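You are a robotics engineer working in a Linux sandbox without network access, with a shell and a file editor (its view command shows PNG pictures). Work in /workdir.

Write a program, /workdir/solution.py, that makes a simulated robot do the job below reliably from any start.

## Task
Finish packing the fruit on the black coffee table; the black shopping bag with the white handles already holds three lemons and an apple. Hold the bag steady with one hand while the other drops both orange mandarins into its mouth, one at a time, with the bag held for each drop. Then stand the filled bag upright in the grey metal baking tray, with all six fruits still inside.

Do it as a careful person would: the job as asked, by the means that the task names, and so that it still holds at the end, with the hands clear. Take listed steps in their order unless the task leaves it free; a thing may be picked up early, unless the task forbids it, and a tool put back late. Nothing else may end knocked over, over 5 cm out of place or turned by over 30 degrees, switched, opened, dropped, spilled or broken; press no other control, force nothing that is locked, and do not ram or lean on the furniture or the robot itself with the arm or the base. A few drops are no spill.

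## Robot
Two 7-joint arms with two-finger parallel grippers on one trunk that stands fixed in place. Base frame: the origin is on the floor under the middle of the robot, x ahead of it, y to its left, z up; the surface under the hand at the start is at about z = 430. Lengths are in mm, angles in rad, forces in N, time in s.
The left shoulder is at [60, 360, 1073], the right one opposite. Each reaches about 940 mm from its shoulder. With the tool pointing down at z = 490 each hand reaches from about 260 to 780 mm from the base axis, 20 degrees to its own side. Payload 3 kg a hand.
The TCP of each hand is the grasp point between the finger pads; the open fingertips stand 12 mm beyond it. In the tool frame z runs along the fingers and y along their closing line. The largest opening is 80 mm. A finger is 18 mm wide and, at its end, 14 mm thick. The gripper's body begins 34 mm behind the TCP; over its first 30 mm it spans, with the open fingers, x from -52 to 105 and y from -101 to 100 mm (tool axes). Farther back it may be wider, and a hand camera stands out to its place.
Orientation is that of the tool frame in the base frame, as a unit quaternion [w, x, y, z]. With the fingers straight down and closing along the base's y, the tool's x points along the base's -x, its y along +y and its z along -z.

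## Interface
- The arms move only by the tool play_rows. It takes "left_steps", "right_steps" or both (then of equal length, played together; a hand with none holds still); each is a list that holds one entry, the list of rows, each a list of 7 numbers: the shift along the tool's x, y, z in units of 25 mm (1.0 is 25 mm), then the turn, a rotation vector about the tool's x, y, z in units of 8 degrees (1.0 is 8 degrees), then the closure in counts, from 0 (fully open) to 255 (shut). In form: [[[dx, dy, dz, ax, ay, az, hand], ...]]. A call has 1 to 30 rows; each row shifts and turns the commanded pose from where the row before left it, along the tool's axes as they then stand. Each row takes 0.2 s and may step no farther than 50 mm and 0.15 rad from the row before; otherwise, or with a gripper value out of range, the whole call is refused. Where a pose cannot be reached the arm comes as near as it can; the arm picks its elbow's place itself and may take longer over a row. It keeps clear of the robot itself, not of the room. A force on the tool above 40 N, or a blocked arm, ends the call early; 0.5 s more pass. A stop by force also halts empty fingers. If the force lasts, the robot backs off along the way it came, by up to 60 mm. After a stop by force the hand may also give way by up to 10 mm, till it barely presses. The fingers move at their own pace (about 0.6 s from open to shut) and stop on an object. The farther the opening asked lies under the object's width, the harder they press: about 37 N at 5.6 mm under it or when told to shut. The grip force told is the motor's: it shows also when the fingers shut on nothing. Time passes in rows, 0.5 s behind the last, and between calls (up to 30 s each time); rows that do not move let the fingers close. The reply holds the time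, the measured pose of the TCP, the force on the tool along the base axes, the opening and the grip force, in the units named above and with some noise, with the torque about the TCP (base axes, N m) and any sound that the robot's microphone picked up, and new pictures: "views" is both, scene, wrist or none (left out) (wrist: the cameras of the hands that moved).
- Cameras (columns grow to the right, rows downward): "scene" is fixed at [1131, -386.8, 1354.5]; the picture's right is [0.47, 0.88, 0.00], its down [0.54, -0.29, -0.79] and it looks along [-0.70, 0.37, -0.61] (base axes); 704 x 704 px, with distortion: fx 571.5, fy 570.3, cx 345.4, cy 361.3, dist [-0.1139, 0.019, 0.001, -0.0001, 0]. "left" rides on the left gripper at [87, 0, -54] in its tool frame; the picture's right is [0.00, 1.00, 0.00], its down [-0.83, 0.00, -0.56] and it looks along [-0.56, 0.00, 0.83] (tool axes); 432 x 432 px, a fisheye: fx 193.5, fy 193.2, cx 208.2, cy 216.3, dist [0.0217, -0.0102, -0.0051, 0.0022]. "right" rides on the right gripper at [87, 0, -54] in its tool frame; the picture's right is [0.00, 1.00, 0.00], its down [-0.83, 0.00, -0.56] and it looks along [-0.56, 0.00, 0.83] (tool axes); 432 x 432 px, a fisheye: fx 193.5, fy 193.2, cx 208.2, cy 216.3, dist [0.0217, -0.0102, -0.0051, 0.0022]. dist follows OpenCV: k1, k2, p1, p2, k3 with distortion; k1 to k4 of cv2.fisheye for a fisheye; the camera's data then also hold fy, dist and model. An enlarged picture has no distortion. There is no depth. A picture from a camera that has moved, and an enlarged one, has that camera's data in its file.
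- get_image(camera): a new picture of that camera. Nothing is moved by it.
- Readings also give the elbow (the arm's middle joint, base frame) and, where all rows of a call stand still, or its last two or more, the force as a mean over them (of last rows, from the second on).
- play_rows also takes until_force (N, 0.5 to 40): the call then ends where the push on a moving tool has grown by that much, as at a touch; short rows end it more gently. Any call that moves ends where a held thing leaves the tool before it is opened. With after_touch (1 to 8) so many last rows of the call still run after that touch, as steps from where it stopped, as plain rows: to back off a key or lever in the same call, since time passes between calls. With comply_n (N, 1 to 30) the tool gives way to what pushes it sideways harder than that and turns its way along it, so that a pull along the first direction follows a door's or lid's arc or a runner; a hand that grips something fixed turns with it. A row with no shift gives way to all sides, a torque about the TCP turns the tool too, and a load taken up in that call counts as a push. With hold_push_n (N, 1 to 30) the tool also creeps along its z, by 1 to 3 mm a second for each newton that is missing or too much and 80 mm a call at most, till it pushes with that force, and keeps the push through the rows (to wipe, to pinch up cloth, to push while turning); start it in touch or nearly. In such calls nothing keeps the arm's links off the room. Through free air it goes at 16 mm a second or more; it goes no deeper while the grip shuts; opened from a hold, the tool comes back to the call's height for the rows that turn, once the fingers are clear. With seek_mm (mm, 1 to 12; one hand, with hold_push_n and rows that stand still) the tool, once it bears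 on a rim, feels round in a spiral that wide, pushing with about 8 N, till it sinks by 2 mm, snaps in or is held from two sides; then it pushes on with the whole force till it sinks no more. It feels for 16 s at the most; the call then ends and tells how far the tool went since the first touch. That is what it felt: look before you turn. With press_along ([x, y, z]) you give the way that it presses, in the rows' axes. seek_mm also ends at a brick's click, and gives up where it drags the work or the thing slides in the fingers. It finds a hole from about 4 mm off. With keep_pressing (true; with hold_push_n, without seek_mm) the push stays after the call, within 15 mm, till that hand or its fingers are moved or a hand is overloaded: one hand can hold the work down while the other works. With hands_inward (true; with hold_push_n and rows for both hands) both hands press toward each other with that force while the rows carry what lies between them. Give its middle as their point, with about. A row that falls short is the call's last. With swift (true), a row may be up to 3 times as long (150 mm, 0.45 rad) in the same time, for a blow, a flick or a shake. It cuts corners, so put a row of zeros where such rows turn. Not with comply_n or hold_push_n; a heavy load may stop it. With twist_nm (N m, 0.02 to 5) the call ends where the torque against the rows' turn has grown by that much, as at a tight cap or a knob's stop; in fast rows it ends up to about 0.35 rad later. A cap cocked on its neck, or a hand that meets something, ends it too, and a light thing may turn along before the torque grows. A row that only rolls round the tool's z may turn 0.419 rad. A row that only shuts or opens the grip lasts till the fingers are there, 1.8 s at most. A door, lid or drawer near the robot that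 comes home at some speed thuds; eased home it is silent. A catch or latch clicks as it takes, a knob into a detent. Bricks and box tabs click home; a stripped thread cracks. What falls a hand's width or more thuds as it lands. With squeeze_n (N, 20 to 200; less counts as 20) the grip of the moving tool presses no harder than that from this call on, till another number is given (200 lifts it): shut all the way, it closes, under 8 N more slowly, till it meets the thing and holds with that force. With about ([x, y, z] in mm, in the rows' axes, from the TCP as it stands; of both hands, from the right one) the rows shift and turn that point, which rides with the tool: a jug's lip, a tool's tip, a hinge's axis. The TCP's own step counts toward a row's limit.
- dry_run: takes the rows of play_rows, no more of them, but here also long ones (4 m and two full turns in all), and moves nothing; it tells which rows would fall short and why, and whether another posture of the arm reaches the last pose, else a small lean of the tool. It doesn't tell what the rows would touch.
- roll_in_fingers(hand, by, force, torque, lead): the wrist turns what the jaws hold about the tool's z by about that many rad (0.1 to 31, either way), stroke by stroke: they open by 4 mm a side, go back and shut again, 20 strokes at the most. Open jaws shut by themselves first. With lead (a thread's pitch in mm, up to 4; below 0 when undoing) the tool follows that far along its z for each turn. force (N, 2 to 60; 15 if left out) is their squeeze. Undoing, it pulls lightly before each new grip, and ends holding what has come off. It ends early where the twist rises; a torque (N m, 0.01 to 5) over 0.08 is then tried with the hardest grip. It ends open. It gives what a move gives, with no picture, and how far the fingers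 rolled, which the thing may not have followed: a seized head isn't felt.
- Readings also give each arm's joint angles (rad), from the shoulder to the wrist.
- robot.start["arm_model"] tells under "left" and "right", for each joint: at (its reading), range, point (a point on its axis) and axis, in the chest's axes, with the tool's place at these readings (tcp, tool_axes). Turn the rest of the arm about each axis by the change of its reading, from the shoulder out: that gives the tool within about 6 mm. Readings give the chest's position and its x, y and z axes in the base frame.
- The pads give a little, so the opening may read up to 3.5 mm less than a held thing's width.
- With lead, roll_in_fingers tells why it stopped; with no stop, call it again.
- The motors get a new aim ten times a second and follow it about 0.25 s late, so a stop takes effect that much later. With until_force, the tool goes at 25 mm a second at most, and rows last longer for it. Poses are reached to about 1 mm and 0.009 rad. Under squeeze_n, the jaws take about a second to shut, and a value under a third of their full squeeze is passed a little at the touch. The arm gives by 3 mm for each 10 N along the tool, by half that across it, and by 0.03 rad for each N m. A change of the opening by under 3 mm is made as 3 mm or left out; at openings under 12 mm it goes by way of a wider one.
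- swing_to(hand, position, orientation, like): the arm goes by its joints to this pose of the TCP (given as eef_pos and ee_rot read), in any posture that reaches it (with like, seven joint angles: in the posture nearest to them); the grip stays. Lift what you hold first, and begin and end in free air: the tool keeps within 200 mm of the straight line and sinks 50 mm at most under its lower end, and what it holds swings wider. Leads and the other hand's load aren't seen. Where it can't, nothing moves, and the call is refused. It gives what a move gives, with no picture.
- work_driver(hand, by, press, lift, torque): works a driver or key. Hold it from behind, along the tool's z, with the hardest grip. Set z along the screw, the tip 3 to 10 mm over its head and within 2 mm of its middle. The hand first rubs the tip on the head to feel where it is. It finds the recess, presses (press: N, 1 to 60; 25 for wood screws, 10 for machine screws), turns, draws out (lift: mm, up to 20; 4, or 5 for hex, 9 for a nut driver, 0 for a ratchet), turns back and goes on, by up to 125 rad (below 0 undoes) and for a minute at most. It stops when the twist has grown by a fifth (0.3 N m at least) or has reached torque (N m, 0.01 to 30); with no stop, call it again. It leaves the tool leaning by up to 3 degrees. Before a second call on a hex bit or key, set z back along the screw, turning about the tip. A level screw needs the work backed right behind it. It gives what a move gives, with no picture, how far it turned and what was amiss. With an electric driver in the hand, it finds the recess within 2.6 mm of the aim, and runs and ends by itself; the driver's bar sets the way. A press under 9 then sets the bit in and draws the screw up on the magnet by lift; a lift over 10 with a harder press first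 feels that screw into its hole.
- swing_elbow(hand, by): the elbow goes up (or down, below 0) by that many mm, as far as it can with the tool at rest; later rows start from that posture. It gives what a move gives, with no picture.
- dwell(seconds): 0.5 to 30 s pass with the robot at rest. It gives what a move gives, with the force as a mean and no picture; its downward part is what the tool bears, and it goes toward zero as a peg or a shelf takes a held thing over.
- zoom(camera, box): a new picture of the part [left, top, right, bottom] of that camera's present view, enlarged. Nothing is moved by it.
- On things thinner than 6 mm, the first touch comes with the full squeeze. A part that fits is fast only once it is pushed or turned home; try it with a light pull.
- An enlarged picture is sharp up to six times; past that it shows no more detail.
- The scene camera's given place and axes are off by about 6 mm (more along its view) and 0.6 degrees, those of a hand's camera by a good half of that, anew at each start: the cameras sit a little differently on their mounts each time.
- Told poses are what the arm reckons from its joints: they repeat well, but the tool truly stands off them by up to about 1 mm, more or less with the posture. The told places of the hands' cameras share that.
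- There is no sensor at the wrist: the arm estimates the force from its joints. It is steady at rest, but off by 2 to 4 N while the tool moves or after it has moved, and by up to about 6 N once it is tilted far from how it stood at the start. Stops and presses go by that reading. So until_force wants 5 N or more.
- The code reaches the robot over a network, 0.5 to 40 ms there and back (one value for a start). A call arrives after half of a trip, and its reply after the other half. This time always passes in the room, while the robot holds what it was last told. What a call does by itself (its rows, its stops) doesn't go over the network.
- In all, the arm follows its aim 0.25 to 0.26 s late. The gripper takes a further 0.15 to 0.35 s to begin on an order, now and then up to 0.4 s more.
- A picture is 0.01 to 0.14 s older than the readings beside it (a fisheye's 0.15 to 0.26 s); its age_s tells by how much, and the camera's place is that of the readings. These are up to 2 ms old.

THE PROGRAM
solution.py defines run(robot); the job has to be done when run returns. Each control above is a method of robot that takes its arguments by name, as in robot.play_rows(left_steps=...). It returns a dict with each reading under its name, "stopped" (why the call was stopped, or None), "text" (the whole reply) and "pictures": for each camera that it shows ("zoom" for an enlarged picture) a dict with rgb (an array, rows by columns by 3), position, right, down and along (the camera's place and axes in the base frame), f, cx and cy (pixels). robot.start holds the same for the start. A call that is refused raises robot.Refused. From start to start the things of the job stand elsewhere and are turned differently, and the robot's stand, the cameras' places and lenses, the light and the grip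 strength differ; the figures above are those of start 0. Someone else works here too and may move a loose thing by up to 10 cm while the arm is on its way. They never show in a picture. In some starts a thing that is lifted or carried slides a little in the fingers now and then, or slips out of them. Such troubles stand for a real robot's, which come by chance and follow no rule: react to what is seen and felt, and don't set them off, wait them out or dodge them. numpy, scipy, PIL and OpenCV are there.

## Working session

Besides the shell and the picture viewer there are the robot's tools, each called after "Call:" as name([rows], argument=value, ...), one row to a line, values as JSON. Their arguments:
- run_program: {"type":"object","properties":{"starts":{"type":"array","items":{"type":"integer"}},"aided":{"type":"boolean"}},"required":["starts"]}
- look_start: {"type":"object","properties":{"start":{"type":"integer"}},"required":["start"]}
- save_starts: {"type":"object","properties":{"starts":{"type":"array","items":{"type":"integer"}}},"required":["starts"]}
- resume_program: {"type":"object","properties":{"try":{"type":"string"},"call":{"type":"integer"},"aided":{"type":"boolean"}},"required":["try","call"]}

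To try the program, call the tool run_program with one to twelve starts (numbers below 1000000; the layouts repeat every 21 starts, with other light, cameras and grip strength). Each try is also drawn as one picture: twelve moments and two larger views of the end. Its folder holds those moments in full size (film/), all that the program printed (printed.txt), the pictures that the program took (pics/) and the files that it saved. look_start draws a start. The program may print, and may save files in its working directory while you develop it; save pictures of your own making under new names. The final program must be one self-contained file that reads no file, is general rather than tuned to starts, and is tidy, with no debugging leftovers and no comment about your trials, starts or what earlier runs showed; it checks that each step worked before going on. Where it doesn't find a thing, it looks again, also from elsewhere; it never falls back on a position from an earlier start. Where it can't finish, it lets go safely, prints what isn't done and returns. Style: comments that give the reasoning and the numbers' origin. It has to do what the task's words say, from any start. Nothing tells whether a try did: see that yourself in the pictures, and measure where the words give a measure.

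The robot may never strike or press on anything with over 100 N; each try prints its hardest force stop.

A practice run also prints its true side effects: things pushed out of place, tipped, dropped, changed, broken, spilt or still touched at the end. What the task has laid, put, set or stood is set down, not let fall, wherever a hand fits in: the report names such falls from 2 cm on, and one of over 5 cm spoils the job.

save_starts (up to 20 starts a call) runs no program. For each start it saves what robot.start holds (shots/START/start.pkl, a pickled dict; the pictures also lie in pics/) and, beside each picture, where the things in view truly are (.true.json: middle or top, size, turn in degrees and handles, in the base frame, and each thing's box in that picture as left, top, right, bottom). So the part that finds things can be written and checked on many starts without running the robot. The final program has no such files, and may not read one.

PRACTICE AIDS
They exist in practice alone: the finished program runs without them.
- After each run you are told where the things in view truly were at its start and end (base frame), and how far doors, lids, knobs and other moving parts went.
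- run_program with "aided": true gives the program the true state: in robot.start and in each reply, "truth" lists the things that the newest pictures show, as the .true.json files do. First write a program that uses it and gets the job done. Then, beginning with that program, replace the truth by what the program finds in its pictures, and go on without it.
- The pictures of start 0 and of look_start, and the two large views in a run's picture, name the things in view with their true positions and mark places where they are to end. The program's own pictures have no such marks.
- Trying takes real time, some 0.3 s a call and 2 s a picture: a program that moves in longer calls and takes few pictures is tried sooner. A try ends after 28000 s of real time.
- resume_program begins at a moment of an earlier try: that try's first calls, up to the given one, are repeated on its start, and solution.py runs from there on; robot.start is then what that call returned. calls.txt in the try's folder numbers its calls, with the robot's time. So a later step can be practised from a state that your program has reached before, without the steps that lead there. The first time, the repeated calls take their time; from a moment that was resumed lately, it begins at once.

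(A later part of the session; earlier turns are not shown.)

```bash
cd /workdir/dev && sed -n 305,346p p4_job.py; cat p3_plan.py
```

```text
        grip = self.act(plan_pick, hand, mandarin)
        seen = self.see_mandarin(hand, mandarin, 25)
        self.body.approach({hand: moved(grip, seen - mandarin)})
        self.see_mandarin(hand, seen, 13)       # the open fingers leave it 12 on either side
        self.body.set_grip([hand], "mandarin")
        self.room = self.room.without(seen)
        self.body.retreat([hand])

    def see_mandarin(self, hand, expected, limit):
        seen = centre_fruit(self.body.view(hand), expected, near=True)
        if seen is None or np.linalg.norm(seen - expected) > limit:
            raise Setback("the mandarin is no longer where it was")
        return seen

    def put_down(self, hand, for_other_hand=True):
        """Set the held mandarin on a free place of the table, where the other hand reaches it too."""
        room, arms = self.room, self.body.arms
        places = level(FRUIT_Z - TABLE_Z)[::8, ::8].reshape(-1, 3)
        space = np.min([-room.table.outside(places, TABLE_HALF), room.bag.outside(places, BAG_HALF) - 20,
                        room.tray.outside(places, TRAY_HALF), room.clutter_distance(places) - 40,
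                        *(np.linalg.norm(places - other, axis=1) - 50 for other in room.mandarins)], 0)
        reach = np.max([np.linalg.norm((places - arms[user].shoulder)[:, :2], axis=1)
                        for user in (HANDS if for_other_hand else [hand])], 0)
        cost = crowding(space, 35, 90) + crowding(-reach, -670, -590)
        holder = self.holder_balls(hand) if for_other_hand else None
        for index in cheapest(cost)[:12]:
            # Held at the tilt that it was picked with, it comes to lie on its flat side and stays.
            plan = self.plan(plan_pick, hand, places[index], self.body.pose(hand)[2, :3])
            if plan and (not for_other_hand or self.can_pick(OTHER[hand], places[index], holder)):
                break
        else:
            raise Setback("there is no free place for the mandarin")
        self.body.enter(hand, plan)
        self.body.way_back[hand] = list(plan.path[-2::-1])
        self.body.move({hand: [moved(plan.path[-1], [0, 0, 15])]}, 20)
        self.body.follow({hand: [moved(plan.path[-1], [0, 0, -2])]}, 1.5, until_force=6)
        self.body.set_grip([hand], None)
        self.room = room._replace(mandarins=[*room.mandarins, places[index]])
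        self.body.retreat([hand])

    def best_hold(self, holder):
        """The hold, on either long wall, that is easiest together with the other hand's drop."""

# ---------------------------------------------------------------- planning
# A tool pose is a 3 x 4 array: the tool's axes as columns, then the TCP. Every action has the same
# form: the arm swings to a pose at travel height, in the posture that the action needs, goes down
# along straight lines, and comes back the same way.

TRAVEL_Z = 930.0        # a swing may sink by 50; a held mandarin then still clears the handles by 40
HOVER = 100.0           # a hand stops this far before a grip, to look
STAND_FRONT, STAND_Z = 190.0, (675.0, 745.0)    # the plate that carries the arms
SWIVELS = (0.0, -0.6, 0.6)


def make_poses(positions, frames):
    return np.concatenate([frames, np.broadcast_to(positions, frames.shape[:-1])[..., None]], -1)


def moved(poses, shift):
    return make_poses(poses[..., 3] + shift, poses[..., :3])


def backed_off(poses, distance):
    """The poses drawn back along the fingers."""
    return moved(poses, -distance * poses[..., 2])


def descents(*stops):
    """Paths (..., stop, 3, 4) from travel height straight down to the first stop, and on."""
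    rise = np.maximum(TRAVEL_Z - stops[0][..., 2, 3], 0)
    return np.stack([moved(stops[0], rise[..., None] * [0, 0, 1]), *stops], -3)


def subdivide(paths, length, angle):
    """The paths in steps of at most so many mm and rad, as many for each, without their start."""
    steps = []
    stops = np.moveaxis(paths, -3, 0)
    for start, end in zip(stops, stops[1:]):
        way = end[..., 3] - start[..., 3]
        twist = rotation_vector(end[..., :3] @ start[..., :3].swapaxes(-1, -2))
        count = max(np.linalg.norm(way, axis=-1).max() / length, np.linalg.norm(twist, axis=-1).max() / angle)
        for part in np.linspace(0, 1, int(np.ceil(count)) + 1)[1:]:
            steps.append(make_poses(start[..., 3] + part * way, rotation(part * twist) @ start[..., :3]))
    return np.stack(steps or [stops[-1]], -3)


def combinations(*values):
    """All combinations of some lists of numbers, one array for each list."""
    return np.array(list(itertools.product(*values)), float).T


def over(flat_distance, height):
    """Distance to an upright prism, from that to its ground plan and the height over its top."""
    both = np.hypot(np.maximum(flat_distance, 0), np.maximum(height, 0))
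    return both + np.minimum(np.maximum(flat_distance, height), 0)


def gap_between(balls, others):
    """Least gap between two sets of balls, for any leading shapes that broadcast."""
    first, second = balls[..., :3], others[..., :3]
    squares = ((first ** 2).sum(-1)[..., :, None] + (second ** 2).sum(-1)[..., None, :]
               - 2 * first @ second.swapaxes(-1, -2))
    return (np.sqrt(np.abs(squares)) - balls[..., :, None, 3] - others[..., None, :, 3]).min((-1, -2))


class Room(namedtuple("Room", "table bag tray clutter mandarins other_arm", defaults=[None] * 4 + [(), None])):
    """What is known to be in an arm's way."""

    def without(self, mandarin):
        return self._replace(mandarins=[other for other in self.mandarins
                                        if np.linalg.norm(other - mandarin) > FRUIT_RADIUS])

    def clutter_distance(self, points):
        cells = np.round((points[..., :2] - GRID[0, 0]) / CELL).astype(int)
        cells = np.clip(cells, 0, np.array(GRID.shape[:2]) - 1)
        return self.clutter[cells[..., 0], cells[..., 1]]

    def clearance(self, balls):
        """Least gap between an arm's balls and all this."""
        middles, radii = balls[..., :3], balls[..., 3]
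        x, z = middles[..., 0], middles[..., 2]
        # The table's height is known far better than any place on it, so less room is needed there.
        gaps = [z - TABLE_Z + 10, over(x - STAND_FRONT, np.abs(z - np.mean(STAND_Z)) - np.ptp(STAND_Z) / 2)]
        gaps += [np.linalg.norm(middles - mandarin, axis=-1) - FRUIT_RADIUS for mandarin in self.mandarins]
        if self.bag:
            wall = np.abs(self.bag.outside(middles, BAG_HALF - 2)) - 2
            gaps.append(over(wall, self.bag.to_own(middles)[..., 2] - BAG_HEIGHT))
        if self.tray:
            rim = np.abs(self.tray.outside(middles, TRAY_HALF - 5)) - 5
            gaps.append(over(rim, z - TABLE_Z - TRAY_HEIGHT) + 4)
            gaps.append(over(self.clutter_distance(middles), z - TABLE_Z - CLUTTER_HEIGHT))
        gap = (np.min(gaps, 0) - radii).min(-1)
        if self.bag:
            handles = np.insert(self.bag.to_base(np.vstack(ARCHES)), 3, HANDLE_RADIUS, axis=1)
            gap = np.minimum(gap, gap_between(balls, handles))
        if self.other_arm is not None:
            gap = np.minimum(gap, gap_between(balls, self.other_arm) - 15)
        return gap


def crowding(gap, least, easy):
    """Cost of a gap: none from `easy` up, 1 at `least`, endless below that."""
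    return np.where(gap < least, np.inf, (np.maximum(easy - gap, 0) / (easy - least)) ** 2)


def cheapest(costs):
    """Indices of the finite costs, the lowest first."""
    return np.argsort(costs)[:np.isfinite(costs).sum()]


def strain(arm, joints, miss, room):
    """Cost of postures: for being near things, near a joint's limit or near a straight elbow."""
    to_limits = np.minimum(joints - arm.limits[:, 0], arm.limits[:, 1] - joints)
    # Far down on the table the shoulder (joint 1) has to go to its limit; the others never need to.
    cost = (3 * crowding(room.clearance(arm.balls(joints)), 8, 35) + crowding(to_limits[..., 1], -0.01, 0.12)
            + 2 * crowding(np.delete(to_limits, 1, -1).min(-1), 0.08, 0.4)
            + crowding(joints[..., 3], 0.62, 1.1))     # the elbow is straight at 0.47
    return np.where(miss < 2, cost, np.inf)


def rehearse(arm, joints, paths, room):
    """Follow tool paths in the model. Gives each one's worst strain and its joints at every step."""
    steps = subdivide(paths, 45, 0.2)
    track = np.repeat(joints[:, None], steps.shape[1] + 1, 1)
    worst = np.zeros(len(paths))
    for index in range(steps.shape[1]):
        alive = np.isfinite(worst)
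        if not alive.any():
            break
        now = before = track[alive, index]
        for _ in range(4):
            now, miss = arm.step(now, steps[alive, index])
        # Where a joint races, the wrist is flipping over, and the real arm may go another way.
        cost = strain(arm, now, miss, room) + 2 * crowding(-np.abs(now - before).max(1), -0.5, -0.25)
        worst[alive] = np.maximum(worst[alive], cost)
        track[alive, index + 1] = now
    return worst, track


Options = namedtuple("Options", "index cost top bottom")


def weigh(arm, joints, paths, costs, room):
    """The best ways down some paths, each with its cost and its postures at the top and the bottom."""
    goals = paths[:, -1]
    # Most are ruled out by the hand's bulk at the goal alone, which needs no joints.
    shape = np.vstack([finger_balls(80), HAND_BALLS])
    middles = goals[:, None, :, 3] + shape[:, :3] @ goals[..., :3].swapaxes(1, 2)
    balls = np.dstack([middles, np.broadcast_to(shape[:, 3], middles.shape[:2])])
    index = cheapest(costs + 3 * crowding(room.clearance(balls), 8, 35))[:1200]
    if not len(index):
        return Options(index, np.zeros(0), np.zeros((0, 7)), np.zeros((0, 7)))
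    bottom, miss = arm.solve(goals[np.tile(index, len(SWIVELS))], np.repeat(SWIVELS, len(index)))
    index = np.tile(index, len(SWIVELS))
    # Plain postures and short swings are preferred: they are the easiest to foretell.
    plain = costs[index] + 0.2 * (bottom[:, [2, 4]] ** 2).sum(1) + 0.08 * np.abs(bottom - joints).sum(1)
    at_goal = strain(arm, bottom, miss, room)
    order = cheapest(plain + at_goal)
    cost, top = np.full(len(index), np.inf), bottom.copy()
    # The way there can only add to the cost, so the rehearsing ends once no better one can come.
    for first in range(0, len(order), 100):
        batch = order[first:first + 100]
        if cost.min() < plain[batch[0]] + at_goal[batch[0]] + 0.3:
            break
        on_the_way, track = rehearse(arm, bottom[batch], paths[index[batch], ::-1], room)
        top[batch] = track[:, -1]
        swing = joints + np.linspace(0.1, 1, 10)[:, None, None] * (top[batch] - joints)
        cost[batch] = (plain[batch] + np.maximum(at_goal[batch], on_the_way)
                       + 3 * crowding(room.clearance(arm.balls(swing)).min(0), 8, 45)
                       + 2 * sum(np.abs(top[batch] - failed).max(1) < 0.2 for failed in arm.failed_postures))
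    return Options(*(values[cheapest(cost)] for values in (index, cost, top, bottom)))


Plan = namedtuple("Plan", "cost path top bottom")


def best_plan(arm, joints, paths, costs, room):
    options = weigh(arm, joints, paths, costs, room)
    if not len(options.index):
        return None
    return Plan(options.cost[0], paths[options.index[0]], options.top[0], options.bottom[0])


def tool_frames(spin, pitch, roll):
    """Tool frames from angles in deg: pitch is about the closing line, roll across it."""
    spin, pitch, roll = np.radians([spin, pitch, roll])
    return turn("z", spin) @ turn("x", roll) @ turn("y", pitch) @ DOWN


def plan_pick(arm, joints, room, mandarin, up_in_tool=(0, 0, -1)):
    """A path to the hover pose and on around a mandarin, with the tool best tilted as given."""
    away = (mandarin - arm.shoulder)[:2]
    if np.linalg.norm(away) > 695:
        return None
    spin, pitch, roll = combinations(range(0, 360, 12), range(-40, 41, 8), (-8, 0, 8))
    frames = tool_frames(spin, pitch, roll)
    # The TCP goes 3 above the equator, so that the fingertips stay off the table. At the end of
    # the arm's reach (680) it stays up to 4 higher and 4 nearer; the pads still span the equator.
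    short = np.clip((np.linalg.norm(away) - 665) / 4, 0, 4)
    grips = make_poses(mandarin + [*(-short * unit(away)), 3 + short], frames)
    costs = 2 * ((frames[:, 2] - up_in_tool) ** 2).sum(1) + (roll / 16) ** 2
    return best_plan(arm, joints, descents(backed_off(grips, HOVER), grips), costs, room.without(mandarin))


def plan_drop(arm, joints, room):
    """A path to a pose low over the half of the bag's mouth that the holding hand leaves free."""
    away_x, away_y = -np.sign(room.bag.to_own(room.other_arm[:2, :3].mean(0))[:2])
    x, y, height, lean_x, lean_y, spin = combinations((25, 42), (0, 25, 50), (45, 70, 100, 125),
                                                      range(15, 61, 15), range(0, 61, 15), range(0, 360, 15))
    frames = room.bag.frame @ tool_frames(0 * x, away_x * lean_x, -away_y * lean_y) @ turn("z", np.radians(spin))
    drops = make_poses(room.bag.to_base(np.c_[away_x * x, away_y * y, BAG_HEIGHT + height]), frames)
    # With a level closing line the mandarin falls straight, instead of rolling off the lower finger.
    # The other fruit lies at the bag's ends, so its middle is preferred.
    costs = height / 60 + (lean_x / 60) ** 2 + (y / 35) ** 2 + (frames[:, 2, 1] / 0.4) ** 2
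    return best_plan(arm, joints, descents(backed_off(drops, HOVER), drops), costs, room)


def plan_look(arm, joints, room, eye, spins):
    """A path that brings the camera to a place, or near it, looking down, at one of some spins (rad)."""
    spin, pitch, back, up = combinations(np.degrees(spins), (32, 16), (0, 70, 140), (0, 60))
    frames = tool_frames(spin, pitch, 0 * spin)
    eyes = eye + np.outer(up, [0, 0, 1]) + np.outer(back, unit((arm.shoulder - eye) * [1, 1, 0]))
    looks = make_poses(eyes - frames @ CAMERA_AT, frames)
    return best_plan(arm, joints, descents(looks), (32 - pitch) / 30 + back / 70 + up / 100, room)


def plan_hold(arm, joints, room, wall):
    """A path onto the rim of one long wall, towards the end on the arm's own side.

    A flat wall gives a firm pinch. A round handle does not, and pinching it crumples the bag.
    """
    end = np.sign(room.bag.to_own(arm.shoulder * [1, 3, 1])[1])
    along, lean, spin = combinations(range(10, 61, 10), range(-12, 31, 6), (90, -90))
    frames = room.bag.frame @ turn("x", -end * np.radians(lean)) @ tool_frames(spin, 0 * spin, 0 * spin)
    # 12 under the rim the pads lie wholly on the wall, and the palm stays 22 over it.
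    places = np.outer(along, [0, end, 0]) + [wall * WALL_X, 0, BAG_HEIGHT - 12]
    grips = make_poses(room.bag.to_base(places), frames)
    # The further the forearm, some 400 up, stands out from the bag's middle, the more room the other hand has.
    costs = (200 - along - 400 * np.radians(lean)) / 20
    return best_plan(arm, joints, descents(backed_off(grips, HOVER), grips), costs, room)


# The bag is carried with shut fingers round each handle's bar: behind the pads they leave a gap, from
# 14 to 26 behind the TCP, that holds the bar like a ring and so cannot let it slip.
RING_DEPTH = 20.0
ON_BAR = HANDLE_SHIFT + np.array([-32.0, 32.0])     # where a ring lies wholly on the straight part of a bar
# Which bar, where along it, which way round, and the tool's tilts (deg) at the way's start and end.
Ring = namedtuple("Ring", "side along flip first_lean first_pitch last_lean last_pitch")


def ring_poses(ring, places, parts):
    """Poses (..., place, 3, 4) of a hand round a bar. It turns about the bar as the way goes on."""
    poses = []
    for place, part in zip(places, parts):
        lean = ring.first_lean + part * (ring.last_lean - ring.first_lean)
        pitch = ring.first_pitch + part * (ring.last_pitch - ring.first_pitch)
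        frames = tool_frames(0 * lean, pitch, -ring.side * lean) @ turn("z", np.pi * ring.flip)
        bar = np.stack([ring.along, ring.side * HANDLE_Y, BAR_HEIGHT + 0 * lean], -1)
        poses.append(backed_off(make_poses(place.to_base(bar), place.frame @ frames), -RING_DEPTH))
    return np.stack(poses, -3)


def plan_way(room, start, end):
    """Cost and poses of the bag's way, turning early or late, straight or on a bow.

    It goes as low as the things under it allow, so that it has no way to fall if a grip fails.
    """
    part = np.linspace(0, 1, 11)
    shell = np.vstack(outline(BAG_HALF, 0))
    sideways = unit(np.cross([0, 0, 1], end.foot - start.foot))
    best = np.inf, None
    for (begin, finish), bow in itertools.product(((0, 1), (0, 0.6), (0.3, 0.8), (0.5, 1)), (0, -50, 50)):
        feet = start.foot + np.outer(part, end.foot - start.foot) + np.outer(bow * np.sin(np.pi * part), sideways)
        yaws = start.yaw + (end.yaw - start.yaw) * np.clip((part - begin) / (finish - begin), 0, 1)
        places = [Placed([x, y, TABLE_Z, yaw, 0, 0]) for (x, y, _), yaw in zip(feet, yaws)]
        swept = np.array([place.to_base(shell) for place in places[1:]])
        # The clutter's plan is drawn about 10 too large.
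        gap = min(room.clutter_distance(swept).min() + 10, swept[..., 0].min() - STAND_FRONT)
        over_fruit = any(place.outside(mandarin, BAG_HALF) < FRUIT_RADIUS + 12
                         for place in places[1:] for mandarin in room.mandarins)
        height = TABLE_Z + 15 + (2 * (FRUIT_Z - TABLE_Z) if over_fruit else TRAY_HEIGHT)
        cost = crowding(gap, 8, 50) + over_fruit + abs(bow) / 200 + 0.1 * (1 - finish + begin)
        if cost < best[0]:
            best = cost, [Placed([*place.foot[:2], height, *place.pose[3:]]) for place in places]
    return best


def awkwardness(lean, pitch):
    """Cost of a hand's tilts at a bar: best it leans outwards, clear of the other hand, and has no pitch."""
    return ((lean - 25) / 40) ** 2 + (pitch / 11) ** 2


def ring_options(arm, joints, goes_first, room, side, along, way):
    """The best rings that one arm can keep along a way, each with its plan and the arm's balls in time."""
    leans, pitches = (-30, -15, 0, 15, 30, 45), (-18, -9, 0, 9, 18)     # more pitch brings the palm down on the bar
    starts = Ring(*combinations([side], [np.clip(along, *ON_BAR)], (0, 1), leans, pitches[::2], [0], [0]))
    grips = ring_poses(starts, [room.bag], [0])[:, 0]
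    # The palm ends closer to the bar than any clearance allows, so the last 12 are left unchecked.
    paths = descents(backed_off(grips, HOVER), backed_off(grips, 12))
    down = weigh(arm, joints, paths, awkwardness(starts.first_lean, starts.first_pitch), room)
    if not len(down.index):
        return []
    start, last_lean, last_pitch = combinations(range(min(len(down.index), 36)), leans, pitches)
    down = Options(*(values[start.astype(int)] for values in down))
    rings = Ring(*np.array(starts)[:-2, down.index], last_lean, last_pitch)
    poses = ring_poses(rings, [room.bag, *way], np.r_[0, np.linspace(0, 1, len(way) - 1), 1])
    way_up = descents(backed_off(poses[:, -1], HOVER))[:, ::-1]
    costs, track = rehearse(arm, down.bottom, np.concatenate([paths[down.index, -1:], poses, way_up], 1), Room())
    costs += down.cost + awkwardness(last_lean, last_pitch)
    # The bar may yet slide by 25 in its ring. An elbow bent to 1.0 has that much reach to spare.
    costs += 10 * crowding(track[..., 3].min(1), 0.62, 1.0)
    # The arms swing in one after the other, and then move together.
    swung = np.clip(np.linspace(-0.75, 1, 8) + goes_first, 0, 1)[:, None]
    postures = np.concatenate([joints + swung * (down.top[:, None] - joints),
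                               track[:, np.linspace(0, track.shape[1] - 1, 12).astype(int)]], 1)
    return [(Plan(costs[pick], paths[down.index[pick]], down.top[pick], down.bottom[pick]),
             Ring(*np.array(rings)[:, pick]), arm.balls(postures[pick]))
            for pick in cheapest(costs)[:50]]


Carry = namedtuple("Carry", "cost end plans rings")


def plan_carry(arms, joints, first_hand, room, goal, balance):
    """Rings round both handles that both arms can keep all the way to a goal, either way round.

    `balance` is the place along the bars that lies over the middle of the bag's weight.
    """
    bag = room.bag
    nearest = wrap(goal.yaw - bag.yaw, np.pi)
    best = Carry(np.inf, None, None, None)
    # Rings that are staggered about that place still balance the bag, and help an arm that is at its reach.
    for stagger, swing, left_side in itertools.product((0, -24, 24), (nearest, nearest - np.copysign(np.pi, nearest)),
                                                       (1, -1)):
        end = Placed([*goal.foot, bag.yaw + swing, 0, 0])
        crossed = any(place.frame[1, 1] * left_side < -0.6 for place in (bag, end))
        if crossed or abs(swing) > np.radians(135) or (stagger and best.cost < 5):
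            continue
        way_cost, way = plan_way(room, bag, end)
        options = [ring_options(arms[hand], joints[hand], hand == first_hand, room, left_side * SIDE[hand],
                                balance + stagger * SIDE[hand], [*way, end]) if way else [] for hand in HANDS]
        for pair in itertools.product(*options):
            plans, rings, balls = zip(*pair)
            cost = way_cost + abs(stagger) / 16 + plans[0].cost + plans[1].cost
            if cost < best.cost:
                cost += 3 * crowding(gap_between(*balls).min(), 20, 80)
            if cost < best.cost:
                best = Carry(cost, end, dict(zip(HANDS, plans)), dict(zip(HANDS, rings)))
    return best if best.end else None
```

```bash
cd /workdir/dev && cat p2_see.py; cat dbg.py; cat build.sh lg.sh; cat inj.py
```

```text
# ---------------------------------------------------------------- seeing

class View:
    """A fisheye picture of a hand camera, and which of its pixels the robot itself leaves free."""

    def __init__(self, picture, hiding_balls):
        self.eye = np.array(picture["position"], float)
        self.axes = np.array([picture[name] for name in ("right", "down", "along")], float)
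        self.focal = np.array([picture["f"], picture["fy"]])
        self.centre = np.array([picture["cx"], picture["cy"]])
        self.lens = np.array(picture["dist"], float)
        red, green, blue = cv2.split(cv2.GaussianBlur(picture["rgb"].astype(np.float32), (0, 0), 0.6))
        # Ratios and logarithms ignore the exposure; the offsets keep the grain of black from counting.
        self.maps = {
            "white": np.log(np.maximum(1.5 * blue - 0.5 * red, 0) + 30),    # wood counts as dark
            "dark": -2 * np.log((red + green + blue) / 3 + 10),
            "warm": np.clip((red - blue) / (red + blue + 30) * 6 - 0.7, 0, 1),  # fruit and wood are 1
            "pale": (blue > 0.7 * red) & (blue > 110),
        }
        height, width = red.shape
        self.free = np.zeros((height, width), np.uint8)
        cv2.circle(self.free, (width // 2, height // 2), width // 2 - 3, 1, -1)
        angles = np.linspace(0, 2 * np.pi, 12, endpoint=False)
        for *middle, radius in hiding_balls:
            if (middle - self.eye) @ self.axes[2] > 0:
                circle = np.c_[np.cos(angles), np.sin(angles)] @ self.across(middle)
                self.cover(self.free, middle + radius * circle)

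    def across(self, point):
        """Two directions at right angles to the line of sight to a point."""
        return np.linalg.svd([point - self.eye])[2][1:]

    def project(self, points):
        local = (points - self.eye) @ self.axes.T
        radius = np.hypot(local[..., 0], local[..., 1]) + 1e-9
        angle = np.arctan2(radius, local[..., 2])
        # The lens formula holds within the picture only, which ends at about 1.1 rad.
        bent = angle * np.polyval(np.r_[self.lens[::-1], 1], np.minimum(angle, 1.3) ** 2)
        return (self.centre + self.focal * local[..., :2] * (bent / radius)[..., None]).astype(np.float32)

    def cover(self, mask, points):
        """Clear the mask over the outline of a convex body."""
        cv2.fillConvexPoly(mask, cv2.convexHull(self.project(points).astype(np.int32)), 0)

    def sample(self, name, points, bag=None):
        """A measure at a 2-d array of points; nan where the robot, or the bag if given, hides them."""
        free = self.free.copy()
        for part in BAG_PARTS if bag else ():
            self.cover(free, bag.to_base(part))
        image = np.where(free > 0, self.maps[name], np.nan).astype(np.float32)
        return cv2.remap(image, self.project(points), None, cv2.INTER_LINEAR, borderValue=np.nan)


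class Placed:
    """A thing's pose: x, y and z of the middle of its foot, its turn, and its lean about x and y."""

    def __init__(self, pose):
        self.pose = np.array(pose, float)
        self.foot, self.yaw, self.lean = self.pose[:3], self.pose[3], np.hypot(*self.pose[4:])
        self.frame = rotation([*self.pose[4:], 0]) @ turn("z", self.yaw)

    def to_base(self, points):
        return np.asarray(points) @ self.frame.T + self.foot

    def to_own(self, points):
        return (points - self.foot) @ self.frame

    def shifted(self, along_x):
        return Placed([*self.to_base([along_x, 0, 0]), *self.pose[3:]])

    def reversed(self):
        return Placed(self.pose + [0, 0, 0, np.pi, 0, 0])

    def outside(self, points, half):
        """How far points lie outside a rectangle about the foot, seen from above (inside: below 0)."""
        beyond = np.abs(self.to_own(points)[..., :2]) - half
        return np.linalg.norm(np.maximum(beyond, 0), axis=-1) + np.minimum(beyond.max(-1), 0)


def wire(*lines):
    """Middles and directions of the pieces of some polylines."""
    lines = [np.array(line, float) for line in lines]
    return (np.vstack([(line[1:] + line[:-1]) / 2 for line in lines]),
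            np.vstack([unit(np.diff(line, axis=0)) for line in lines]))


def outline(half, height, pieces=8, corner=0.0):
    """The sides of a level rectangle as polylines, anticlockwise, stopping short of its corners."""
    x, y = half
    sides = [np.linspace((x, corner - y, height), (x, y - corner, height), pieces + 1),
             np.linspace((x - corner, y, height), (corner - x, y, height), pieces + 1)]
    return sides + [side * [-1, -1, 1] for side in sides]


ARCHES = [np.array([(HANDLE_SHIFT + u, side * HANDLE_Y, z) for u, z in
                    [(-u, z) for u, z in ARCH] + [(0, BAR_HEIGHT)] + ARCH[::-1]]) for side in (-1, 1)]
HANDLE_WIRE = wire(*ARCHES)
TRAY_WIRE = wire(*outline(TRAY_RIM, TRAY_RIM_HEIGHT, 10, 16))
# Convex parts that hide what lies behind the bag, grown by what its pose may be off.
BAG_PARTS = [np.vstack(outline(BAG_HALF + 4, 0) + outline(BAG_HALF + 4, BAG_HEIGHT + 3))] + [
    np.vstack([arch + 11 * way for way in np.vstack([np.eye(3), -np.eye(3)])]) for arch in ARCHES]

CELL = 4.0
# Ground plan of all that the hands can reach.
GRID = np.stack(np.meshgrid(np.arange(120, 1080, CELL), np.arange(-720, 720, CELL), indexing="ij"), -1)


def level(height):
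    """The ground plan's points at a height over the table."""
    return np.dstack([GRID, np.full(GRID.shape[:2], TABLE_Z + height)])


def disc(radius, hole=-1):
    span = np.arange(-int(radius / CELL), int(radius / CELL) + 1) * CELL
    distance = np.hypot(*np.meshgrid(span, span))
    return ((distance <= radius) & (distance > hole)).astype(np.uint8)


def mean_of_seen(stack, unseen):
    seen = np.isfinite(stack)
    return np.where(seen.any(0), np.nansum(stack, 0) / np.maximum(seen.sum(0), 1), unseen)


def search(plans, points, allowed=True):
    """The few level poses at which a model's points, each on its own ground plan, gather the most."""
    margin = int(np.abs(points[:, :2]).max() * 1.5 / CELL)
    padded = [np.pad(plan.astype(np.float32), margin) for plan in plans]
    rows, columns = GRID.shape[:2]
    found = []
    for yaw in np.radians(np.arange(-90, 90, 3)):
        cells = np.round(points @ turn("z", yaw).T / CELL).astype(int) + margin
        score = allowed * sum(plan[i:i + rows, j:j + columns] for (i, j, _), plan in zip(cells, padded))
        best = np.unravel_index(score.argmax(), score.shape)
        found.append((score[best], [*GRID[best], TABLE_Z, yaw, 0, 0]))
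    poses = []
    for _, pose in sorted(found, reverse=True):
        if all(np.hypot(pose[0] - other[0], pose[1] - other[1]) > 25 for other in poses):
            poses.append(pose)
    return [Placed(pose) for pose in poses[:4]]


def search_wire(views, name, points, width, room):
    """Poses on the table at which a wire model lies on lines that are thinner than twice `width`."""
    heights = np.round(points[:, 2] / 5) * 5
    lines = {}
    for height in set(heights):
        stack = []
        for view in views:
            plan = view.sample(name, level(height), room.bag)
            thin = cv2.morphologyEx(np.nan_to_num(plan, nan=-20), cv2.MORPH_TOPHAT, disc(width))
            stack.append(np.where(np.isfinite(plan), np.minimum(thin, 0.8), np.nan))
        lines[height] = cv2.GaussianBlur(mean_of_seen(np.array(stack), 0.0), (0, 0), 0.8)
    on_table = room.table.outside(level(0), TABLE_HALF) < -40 if room.table else True
    return search([lines[height] for height in heights], points, on_table)


Fit = namedtuple("Fit", "placed share visible")


def fit_wire(views, name, model, half_width, guess, spread, bag=None, lone=0.0):
    """Move a wire model onto the middles of the lines that it shows as; `spread` ties it to the guess.

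    A line's first edge alone counts as if a second one had `lone` times its strength. Gives the
    pose, the share of the model's visible pieces that met a line, and their number.
    """
    points, directions = model
    placed = guess
    for reach in (12, 7, 5, 5):
        span = np.arange(-reach - half_width - 2, reach + half_width + 3)
        middles = placed.to_base(points)
        normals, lines, weights = [], [], []
        for view in views:
            normal = unit(np.cross(middles - view.eye, directions @ placed.frame.T))
            profile = view.sample(name, middles[:, None] + span[:, None] * normal[:, None], bag)
            slope = profile[:, 4:] - profile[:, :-4]
            # A line needs both its edges: a rise before its middle and a fall behind it.
            rise, fall = np.maximum(slope[:, :-2 * half_width], 0), np.maximum(-slope[:, 2 * half_width:], 0)
            lines.append(np.sqrt(rise * np.maximum(fall, lone * rise)))
            normals.append(normal)
            weights.append(250 / np.maximum(np.linalg.norm(middles - view.eye, axis=1), 200))
        seen = np.isfinite(np.array(lines)[..., reach])
        normals, lines = np.array(normals), np.nan_to_num(lines)
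        offsets, strengths = lines.argmax(-1) - reach, lines.max(-1) * seen
        weights = np.array(weights) ** 2 * np.minimum(strengths / 0.3, 1)

        def residuals(pose):
            misses = (normals * (Placed(pose).to_base(points) - middles)).sum(-1) - offsets
            return np.r_[(weights * np.arcsinh(misses / 2)).ravel(), (pose - guess.pose) / spread]

        placed = Placed(least_squares(residuals, placed.pose, x_scale=spread, max_nfev=15).x)
    met = (strengths > 0.08) & (np.abs(offsets) < reach)
    visible = seen.any(0).sum()
    return Fit(placed, met.any(0).sum() / max(visible, 1), visible)


def good(fit, least_visible):
    """Chance lines meet up to two thirds of a model's pieces; the real thing meets nearly all."""
    return fit.share >= 0.8 and fit.visible >= least_visible


def best_fit(fits):
    return max(fits, key=lambda fit: fit.share ** 3 * fit.visible)


def fit_bag(views, guess, lean_spread=0.15):
    spread = [60, 60, 15, 0.3, lean_spread, lean_spread]
    return fit_wire(views, "white", HANDLE_WIRE, int(HANDLE_RADIUS), guess, spread)


def find_bag(views, room):
    """The best fit of the bag's white handles. It may be the wrong way round: see rim_evidence."""
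    guesses = search_wire(views, "white", HANDLE_WIRE[0] - [HANDLE_SHIFT, 0, 0], 16, room._replace(bag=None))
    guesses = [guess.shifted(-HANDLE_SHIFT) for guess in guesses]
    fits = [fit_bag(views, guess) for guess in ([room.bag] if room.bag else []) + guesses]
    # Only a good fit overrules the first one, which is at the last known place if there is one.
    return best_fit(fits[:1] + [fit for fit in fits if good(fit, 10)])


def upright(views, bag):
    """The pose fitted anew as an upright one, with the handles in the same place."""
    top = bag.to_base([0, 0, BAR_HEIGHT])
    return fit_bag(views, Placed([top[0], top[1], top[2] - BAR_HEIGHT, bag.yaw, 0, 0]), 1e-4).placed


def other_way_round(bag):
    """The other pose of the bag that has its handles in the same place."""
    return bag.shifted(2 * HANDLE_SHIFT).reversed()


def rim_evidence(views, bag):
    """How clearly the rims of both long walls show as edges where this pose puts them."""
    evidence = 0
    for view, rim in itertools.product(views, outline(BAG_HALF - 3, BAG_HEIGHT, 24, 28)[::2]):
        across = np.outer(np.arange(-7, 8), [1, 0, 0])
        profile = mean_of_seen(view.sample("dark", bag.to_base(rim[:, None] + across)), np.nan)
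        bend = np.abs(profile[6:] + profile[:-6] - 2 * profile[3:-3]).max()
        # Grain alone bends the profile by about 0.02, a rim by 0.2 or more; a hidden one is undecided.
        evidence += np.log(np.clip(np.nan_to_num(bend, nan=0.06), 0.02, 0.2))
    return evidence


def fit_tray(views, guess, bag):
    level_guess = Placed([*guess.foot[:2], TABLE_Z, guess.yaw, 0, 0])
    # The height is left free by what a camera may be off along its view. The band's inner edge,
    # against the bright metal, counts alone too: its outer one may be lost against the table.
    return fit_wire(views, "dark", TRAY_WIRE, 4, level_guess, [30, 30, 6, 0.3, 1e-4, 1e-4], bag, 0.3)


def find_tray(views, room):
    """The best fit of the dark band of the tray's rim; its long side lies along its y."""
    guesses = ([room.tray] if room.tray else []) + search_wire(views, "dark", TRAY_WIRE[0], 12, room)
    return best_fit(fit_tray(views, guess, room.bag) for guess in guesses)


def find_table(views, bag):
    """The table top: a rectangle of its size with wooden floor just outside it and none inside."""
    wood = mean_of_seen(np.array([view.sample("warm", level(0), bag) for view in views]), 0.5) - 0.5
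    outer, inner = (wire(*outline(TABLE_HALF + band, 0))[0] for band in (12, -12))
    return search([wood] * len(outer) + [-wood] * len(inner), np.vstack([outer, inner]))[0]


def find_clutter(views, table, bag, tray):
    """Distance plan to pale things on the table. A lamp's glare is pale from one place only."""
    plans = np.array([view.sample("pale", level(CLUTTER_HEIGHT - 35), bag) for view in views])
    pale = (np.nansum(plans, 0) > 1.5) & (mean_of_seen(plans, 0) > 0.7)
    pale &= (table.outside(level(0), TABLE_HALF) < 30) & (tray.outside(level(0), TRAY_HALF) > 0)
    pale = cv2.morphologyEx(pale.astype(np.uint8), cv2.MORPH_CLOSE, disc(12))
    pale = cv2.morphologyEx(pale, cv2.MORPH_OPEN, disc(20))
    return np.minimum(cv2.distanceTransform(1 - pale, cv2.DIST_L2, 5), 100) * CELL


def centre_fruit(view, guess, bag=None, near=False):
    """The middle of the mandarin near a guess, or None unless a patch of its size shows whole."""
    span = np.arange(-48, 49, 1.5)
    flat = np.stack(np.meshgrid(span, span), -1)
    radius = np.linalg.norm(flat, axis=-1)
    middle = np.array(guess, float)
    for _ in range(6):
        across = view.across(middle)
        patch = view.sample("warm", middle + flat @ across, bag)
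        blob = (patch > 0.5) & (radius < 36)
        if not blob.any():
            return None
        # On a steep line of sight its known height says how far away it is; on a flat one, the guess.
        sight = middle + flat[blob].mean(0) @ across - view.eye
        weighted = sight * [1, 1, 5]
        middle = view.eye + sight * (weighted @ (guess - view.eye)) / (weighted @ sight)
    whole = np.isfinite(patch[radius < 27]).mean() > 0.9
    filled = mean_of_seen(patch[radius < 24], 0) > 0.75
    if not (whole and filled):
        return None
    # From afar it has to be told from a strip of floor, which runs on through a ring round it; a second
    # mandarin fills a fifth of that ring at most. From near by, its reflection in the table fills more.
    alone = mean_of_seen(patch[(radius > 38) & (radius < 46)], 1) < 0.22
    narrow, wide = np.sqrt(np.linalg.eigvalsh(np.cov(flat[blob].T)))
    plump = wide < 1.5 * narrow     # from the side it is 60 by 48
    return np.array([*middle[:2], FRUIT_Z]) if near or (alone and plump) else None


def find_mandarins(views, table, bag):
    """Middles of the warm, round patches on the table, each from the nearest view that shows it whole."""
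    inner, ring = (kernel / kernel.sum() for kernel in (disc(20), disc(68, 48)))
    on_table = table.outside(level(0), TABLE_HALF) < -10
    sightings = []
    for view in views:
        plan = np.nan_to_num(view.sample("warm", level(FRUIT_Z - TABLE_Z), bag))
        score = (cv2.filter2D(plan, -1, inner) - cv2.filter2D(plan, -1, ring)) * on_table
        while score.max() > 0.45:
            peak = GRID[np.unravel_index(score.argmax(), score.shape)]
            score[np.linalg.norm(GRID - peak, axis=-1) < 45] = 0
            middle = centre_fruit(view, [*peak, FRUIT_Z], bag)
            if middle is not None and table.outside(middle, TABLE_HALF) < -15:
                sightings.append((np.linalg.norm(middle - view.eye), middle))
    found = []
    for _, middle in sorted(sightings, key=lambda sighting: sighting[0]):
        if all(np.linalg.norm(middle - other) > 40 for other in found):
            found.append(middle)
    return found


FINE = 2.0      # mm a cell on the plans of the bag's floor


def floor_plan(view, bag, margin=-4, name="warm"):
    """A measure over the bag's floor and a margin round it, at the height of the fruit's middles."""
    spans = [np.arange(-half - margin, half + margin + 1, FINE) for half in BAG_HALF]
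    floor = np.stack(np.meshgrid(*spans, FRUIT_RADIUS, indexing="ij"), -1)[:, :, 0]
    return np.nan_to_num(view.sample(name, bag.to_base(floor)))


def count_fruit(view, bag):
    """How many warm patches of a fruit's size show on the bag's floor."""
    # The black walls catch a faint glow from the fruit, so the colour has to be a strong one.
    warm = floor_plan(view, bag, 8) > 0.7
    if not warm.any():
        return 0
    # A lamp's glare leaves bright holes in the patches; the gaps between fruits are dark ones.
    dark = floor_plan(view, bag, 8, "dark")
    holes = cv2.morphologyEx(warm.astype(np.uint8), cv2.MORPH_CLOSE, np.ones((9, 9))) > 0
    fruit = np.pad(warm | (holes & (dark < np.median(dark[warm]))), 1).astype(np.uint8)
    # Each fruit is taken away with the largest circle that fits it. Half a mandarin still holds a
    # circle of radius 12; a lemon's tips, which are left over, do not.
    for count in range(FRUIT_AT_END):
        _, radius, _, middle = cv2.minMaxLoc(cv2.distanceTransform(fruit, cv2.DIST_L2, 5))
        if radius * FINE < 12:
            return count
        cv2.circle(fruit, middle, int(radius + 7 / FINE), 0, -1)
    return FRUIT_AT_END


def fruit_pattern(views, bag, margin=-4):
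    return np.dstack([floor_plan(view, bag, margin) for view in views])


Drift = namedtuple("Drift", "match x y z spin")


def fruit_drift(pattern, views, bag, reach=60):
    """How far, in the bag's axes, the fruit has strayed from an earlier pattern of the same cameras.

    The black bag hardly shows, and the handles are too near to the hands that hold them. But the fruit
    lies still in the bag, and cameras whose errors stay the same follow it to about 2 mm.
    """
    found = []
    for z, spin in itertools.product(range(-30, 16, 5), np.radians(range(-5, 6))):
        wider = fruit_pattern(views, Placed(bag.pose + [0, 0, z, spin, 0, 0]), reach - 4)
        _, match, _, (y, x) = cv2.minMaxLoc(cv2.matchTemplate(wider, pattern, cv2.TM_CCOEFF_NORMED))
        found.append(Drift(match, x * FINE - reach, y * FINE - reach, z, spin))
    return max(found)


# ---- dev wrapper
import pickle, time as _time, traceback, inspect
_run = run
class _Proxy:
    def __init__(s, robot):
        s.r = robot; s.start = robot.start; s.Refused = robot.Refused; s.f = open('log.txt', 'w'); s.n = 0; s.last = dict(robot.start)
        s.views = []; s.job = None
    def log(s, *a):
        s.f.write(' '.join(str(x) for x in a) + '\n'); s.f.flush()
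    def __getattr__(s, name):
        fn = getattr(s.r, name)
        def call(**kw):
            st = [f.function for f in inspect.stack(0)[1:9]]
            who = '<'.join(x for x in st if x not in ('follow', 'move', '_run', 'run', '_run_code', '_run_module_as_main', '<listcomp>', '<genexpr>', '<module>', 'w', 'call'))[:44]
            s.n += 1
            try: r = fn(**kw)
            except Exception as e:
                s.log(s.n, name, who, 'REFUSED', e); raise
            s.last.update(r)
            hands = [h for h in HANDS if h + '_steps' in kw or kw.get('hand') == h]
            o = ''
            for h in hands:
                o += ' | %s %s w%.1f F%s' % (h[0], np.round(r[h + '_eef_pos']).astype(int).tolist(), r[h + '_gripper_width'], np.round(r[h + '_wrist_force']).astype(int).tolist())
                if name == 'swing_to': o += ' dq%.2f dp%.1f' % (np.abs(np.array(kw['like']) - r[h + '_joint angles']).max(), np.linalg.norm(np.array(kw['position']) - r[h + '_eef_pos']))
                if name == 'swing_to' or 'until_force' in kw: o += ' q' + str(np.round(r[h + '_joint angles'], 2).tolist())
            if 'heard' in r.get('text', ''): o += ' ' + r['text'][r['text'].index('heard'):][:30].split('\n')[0]
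            if 'short by' in r.get('text', ''): o += ' SHORT ' + r['text'][r['text'].index('short by') - 30:][:60].split('\n')[0]
            if name == 'get_image':
                o += ' ' + kw['camera']
                for t in r.get('truth', []):
                    if t['name'] in ('shopping bag', 'baking sheet', 'mandarin'): o += ' %s%s' % (t['name'][0], [int(v) for v in t['centre']] + [int(t['yaw']), int(t['tilt'])])
                s.views.append((s.n, who, dict(s.last, pictures={kw['camera']: r['pictures'][kw['camera']]}), dict(s.job.body.load) if s.job else None, s.job.room._replace(clutter=None) if s.job else None))
            s.log(s.n, 't%.0f' % s.last['clock'], name[:5], who, o, 'STOP ' + r['stopped'] if r.get('stopped') else '')
            return r
        return call
def _p(x):
    return None if x is None else [round(float(v), 1) for v in (*x.foot, np.degrees(x.yaw), np.degrees(x.lean))]
def run(robot):
    P = _Proxy(robot); g = globals(); t0 = _time.process_time()
    init = Job.__init__
    def ini(self, r): init(self, r); P.job = self
    Job.__init__ = ini
    def wrapf(name, show):
        f = g[name]
        def w(*a, **k):
            r = f(*a, **k); P.log('    ', name, show(r, a)); return r
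        g[name] = w
    for n in ('find_bag', 'find_tray'): wrapf(n, lambda r, a: (_p(r.placed), round(float(r.share), 2), int(r.visible)))
    def wrapm(name, show):
        f = getattr(Job, name)
        def w(*a, **k):
            r = f(*a, **k); P.log('    ', name, show(r, a)); return r
        setattr(Job, name, w)
    wrapf('fruit_drift', lambda r, a: np.round([*r[:4], np.degrees(r[4])], 2).tolist())
    wrapm('note_bag', lambda r, a: (_p(a[0].room.bag), round(float(a[0].way_round), 1), _p(a[0].room.tray)))
    wrapf('find_mandarins', lambda r, a: [np.round(m[:2]).tolist() for m in r])
    wrapf('centre_fruit', lambda r, a: None if r is None else np.round(r[:2], 1).tolist())
    for n in ('plan_pick', 'plan_drop', 'plan_hold'): wrapf(n, lambda r, a: r and (round(float(r.cost), 1), np.round(a[2].bag.to_own(r.path[-1][:, 3])).tolist()))
    wrapf('plan_carry', lambda r, a: r and (round(float(r.cost), 1), _p(r.end), [np.array(x).tolist() for x in r.rings.values()]))
    for n in ('count_fruit',):
        if n in g: wrapf(n, lambda r, a: r)
    S = Setback.__init__
    def si(self, *a): S(self, *a); P.log('SETBACK', *a)
    Setback.__init__ = si
    try: _run(P)
    except Exception:
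        P.log(traceback.format_exc()); print(traceback.format_exc()[-600:])
    P.log('cpu %.0f' % (_time.process_time() - t0))
    pickle.dump([(n, who, {k: v for k, v in r.items() if k not in ('arm_model', 'text')}, load, room and [x.pose if x else None for x in room[:3]]) for n, who, r, load, room in P.views], open('views.pkl', 'wb'))
#!/bin/sh
cd /workdir/dev; cat p0_head.py p1_arm.py p2_see.py p3_plan.py p4_job.py > sol.py
[ "$1" = dbg ] && cat sol.py dbg.py > ../solution.py
[ "$1" = final ] && cp sol.py ../solution.py
python3 -m py_compile sol.py
#!/bin/sh
sed -E 's/ m\[[^]]*\]//g; s/ q\[[^]]*\]//g' /workdir/runs/$1/log.txt | grep -v centre_fruit | cut -c1-175


# ---- dev: injected faults, keyed by layout (true bag place)
_run2 = run
def run(robot):
    t = [t for t in robot.start['truth'] if t['name'] == 'shopping bag'][0]
    faults = dict(FAULTS[tuple(int(round(v)) for v in t['centre'][:2])])
    def after(cls, name, key, fn, nth=1):
        f = getattr(cls, name); n = [0]
        def w(self, *a, **k):
            r = f(self, *a, **k); n[0] += 1
            if key in faults and n[0] == nth:
                print('INJECT', key, faults[key]); fn(self, faults[key], *a)
            return r
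        setattr(cls, name, w)
    def tray(job, v): job.room = job.room._replace(tray=Placed([*job.room.tray.to_base([*v, 0]), *job.room.tray.pose[3:]]))
    def bag(job, v, *a): job.room = job.room._replace(bag=Placed(job.room.bag.pose + [*v, 0, 0, 0, 0]))
    def mand(job, v, *a): job.room = job.room._replace(mandarins=[m + [*v, 0] for m in job.room.mandarins])
    def let(job, hand):
        job.body.robot.play_rows(**{hand + '_steps': [[[0] * 7] * 4]})
    after(Job, 'measure_tray', 'tray', tray)
    after(Job, 'survey', 'bag', bag)
    after(Job, 'measure_tray', 'bag2', bag)
    after(Job, 'hold', 'mand', mand)
    after(Job, 'pick', 'slip', lambda job, v, hand, m: let(job, hand))
    def ring(job, hand, *a):
        p = job.body.pose(hand); let(job, hand)
    f = Job.move_bag
    def mb(job, places, parts):
        if 'ring' in faults and len(places) == 5:
            hand = faults.pop('ring'); print('INJECT ring', hand); f(job, places[:2], parts[:2]); let(job, hand); return f(job, places[2:], parts[2:])
        return f(job, places, parts)
    Job.move_bag = mb
    _run2(robot)
FAULTS = {
    (491, 180): dict(tray=(55, 0), bag=(0, 70), mand=(45, -30)),
    (440, 243): dict(tray=(0, -85), slip=1),
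    (440, 224): dict(ring='left', bag=(-60, 20)),
    (499, 180): dict(tray=(-30, 25), bag2=(50, -50)),
}
```

```bash
cd /workdir/dev && cat t48.py; cat t50.py; cat ed.py; ls ../runs | tail -30
```

```text
from sets import *
import sys
def drift2(pattern, views, bag, reach=60):
    found=[]
    for z, spin in itertools.product(range(-30, 11, 5), np.radians(range(-5, 6))):
        wider = fruit_pattern(views, Placed(bag.pose + [0, 0, z, spin, 0, 0]), reach - 4)
        _, match, _, (y, x) = cv2.minMaxLoc(cv2.matchTemplate(wider, pattern, cv2.TM_CCOEFF_NORMED))
        found.append(Drift(match, x * FINE - reach, y * FINE - reach, z, spin))
    return max(found)
for f in sorted(sum([glob.glob(f'/workdir/runs/{p}/views.pkl') for p in sys.argv[1:]],[])):
    name=f.split('/')[3]; V=runviews(name); ns=[n for n in V if ('track_fruit' in V[n][1] or 'see_bag<take' in V[n][1]) and 'left' in V[n][2]['pictures']]
    out=[];pat=None;hang=0;k=0
    for i,n in enumerate(ns):
        vs=[V[n][0],V[n+1][0]]; who=V[n][1]
        if 'see_bag' in who:
            k+=1
            if k>2: break
            if i+1>=len(ns) or 'see_bag' in V[ns[i+1]][1]: continue
            prev=Placed(V[ns[i+1]][4][1]); pat=fruit_pattern(vs,prev); hang=0; out.append('\n   '); continue
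        bag=Placed(V[n][4][1])
        d=drift2(pat,vs,bag.shifted(hang)); hang+=d.x
        out.append('%s[%.2f %d(%d) %d %d %d]'%('S' if 'note_st' in who else 'h',d.match,d.x,hang,d.y,d.z,np.degrees(d.spin).round()))
        pat=fruit_pattern(vs,bag.shifted(hang))
        if 'note_st' in who:
            hang=0
            pat=fruit_pattern(vs,Placed(bag.shifted(d.x if False else float(out[-1].split('(')[1].split(')')[0])).pose+[0,0,0,d.spin,0,0]))
    print(name,*out,flush=True)
from sets import *
import sys
for f in sorted(sum([glob.glob(f'/workdir/runs/{p}/views.pkl') for p in sys.argv[1:]],[])):
    name=f.split('/')[3]; V=pickle.load(open(f,'rb')); out=[]
    for n,who,r,ld,room in V:
        if ld and ld['left']=='handle' and 'left' in r['pictures']:
            t=T(r,'shopping bag')
            if not t: continue
            yaw=np.radians(t['yaw']); bars=[]
            for h in HANDS:
                w,*xyz=r[h+'_ee_rot']; F=Rotation.from_quat([*xyz,w]).as_matrix(); bars.append(np.array(r[h+'_eef_pos'])-20*F[:,2])
            off=(np.array(t['centre'])-np.mean(bars,0))@turn('z',yaw)
            out.append('%s(%d,%d t%.0f y%d)'%('h' if t['centre'][2]>632 else 'S',off[0],off[1],t['tilt'],t['yaw']))
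    print(name,*out[:12])
class Ed:
    def __init__(s,f): s.f=f; s.s=open(f).read()
    def rep(s,a,b,cnt=1):
        assert s.s.count(a)==cnt,(a,s.s.count(a)); s.s=s.s.replace(a,b)
    def between(s,a,b,new):
        i=s.s.index(a); j=s.s.index(b,i); s.s=s.s[:i]+new+s.s[j:]
    def save(s): open(s.f,'w').write(s.s)
018_start37
018_start42
019_start42
019_start43
019_start45
019_start51
019_start53
019_start54
019_start56
019_start62
020_start1
020_start12
020_start20
020_start3
021_start67
021_start69
021_start75
021_start76
021_start78
021_start80
021_start81
021_start82
022_start101
022_start103
022_start124
022_start63
022_start65
022_start68
022_start70
022_start71
```

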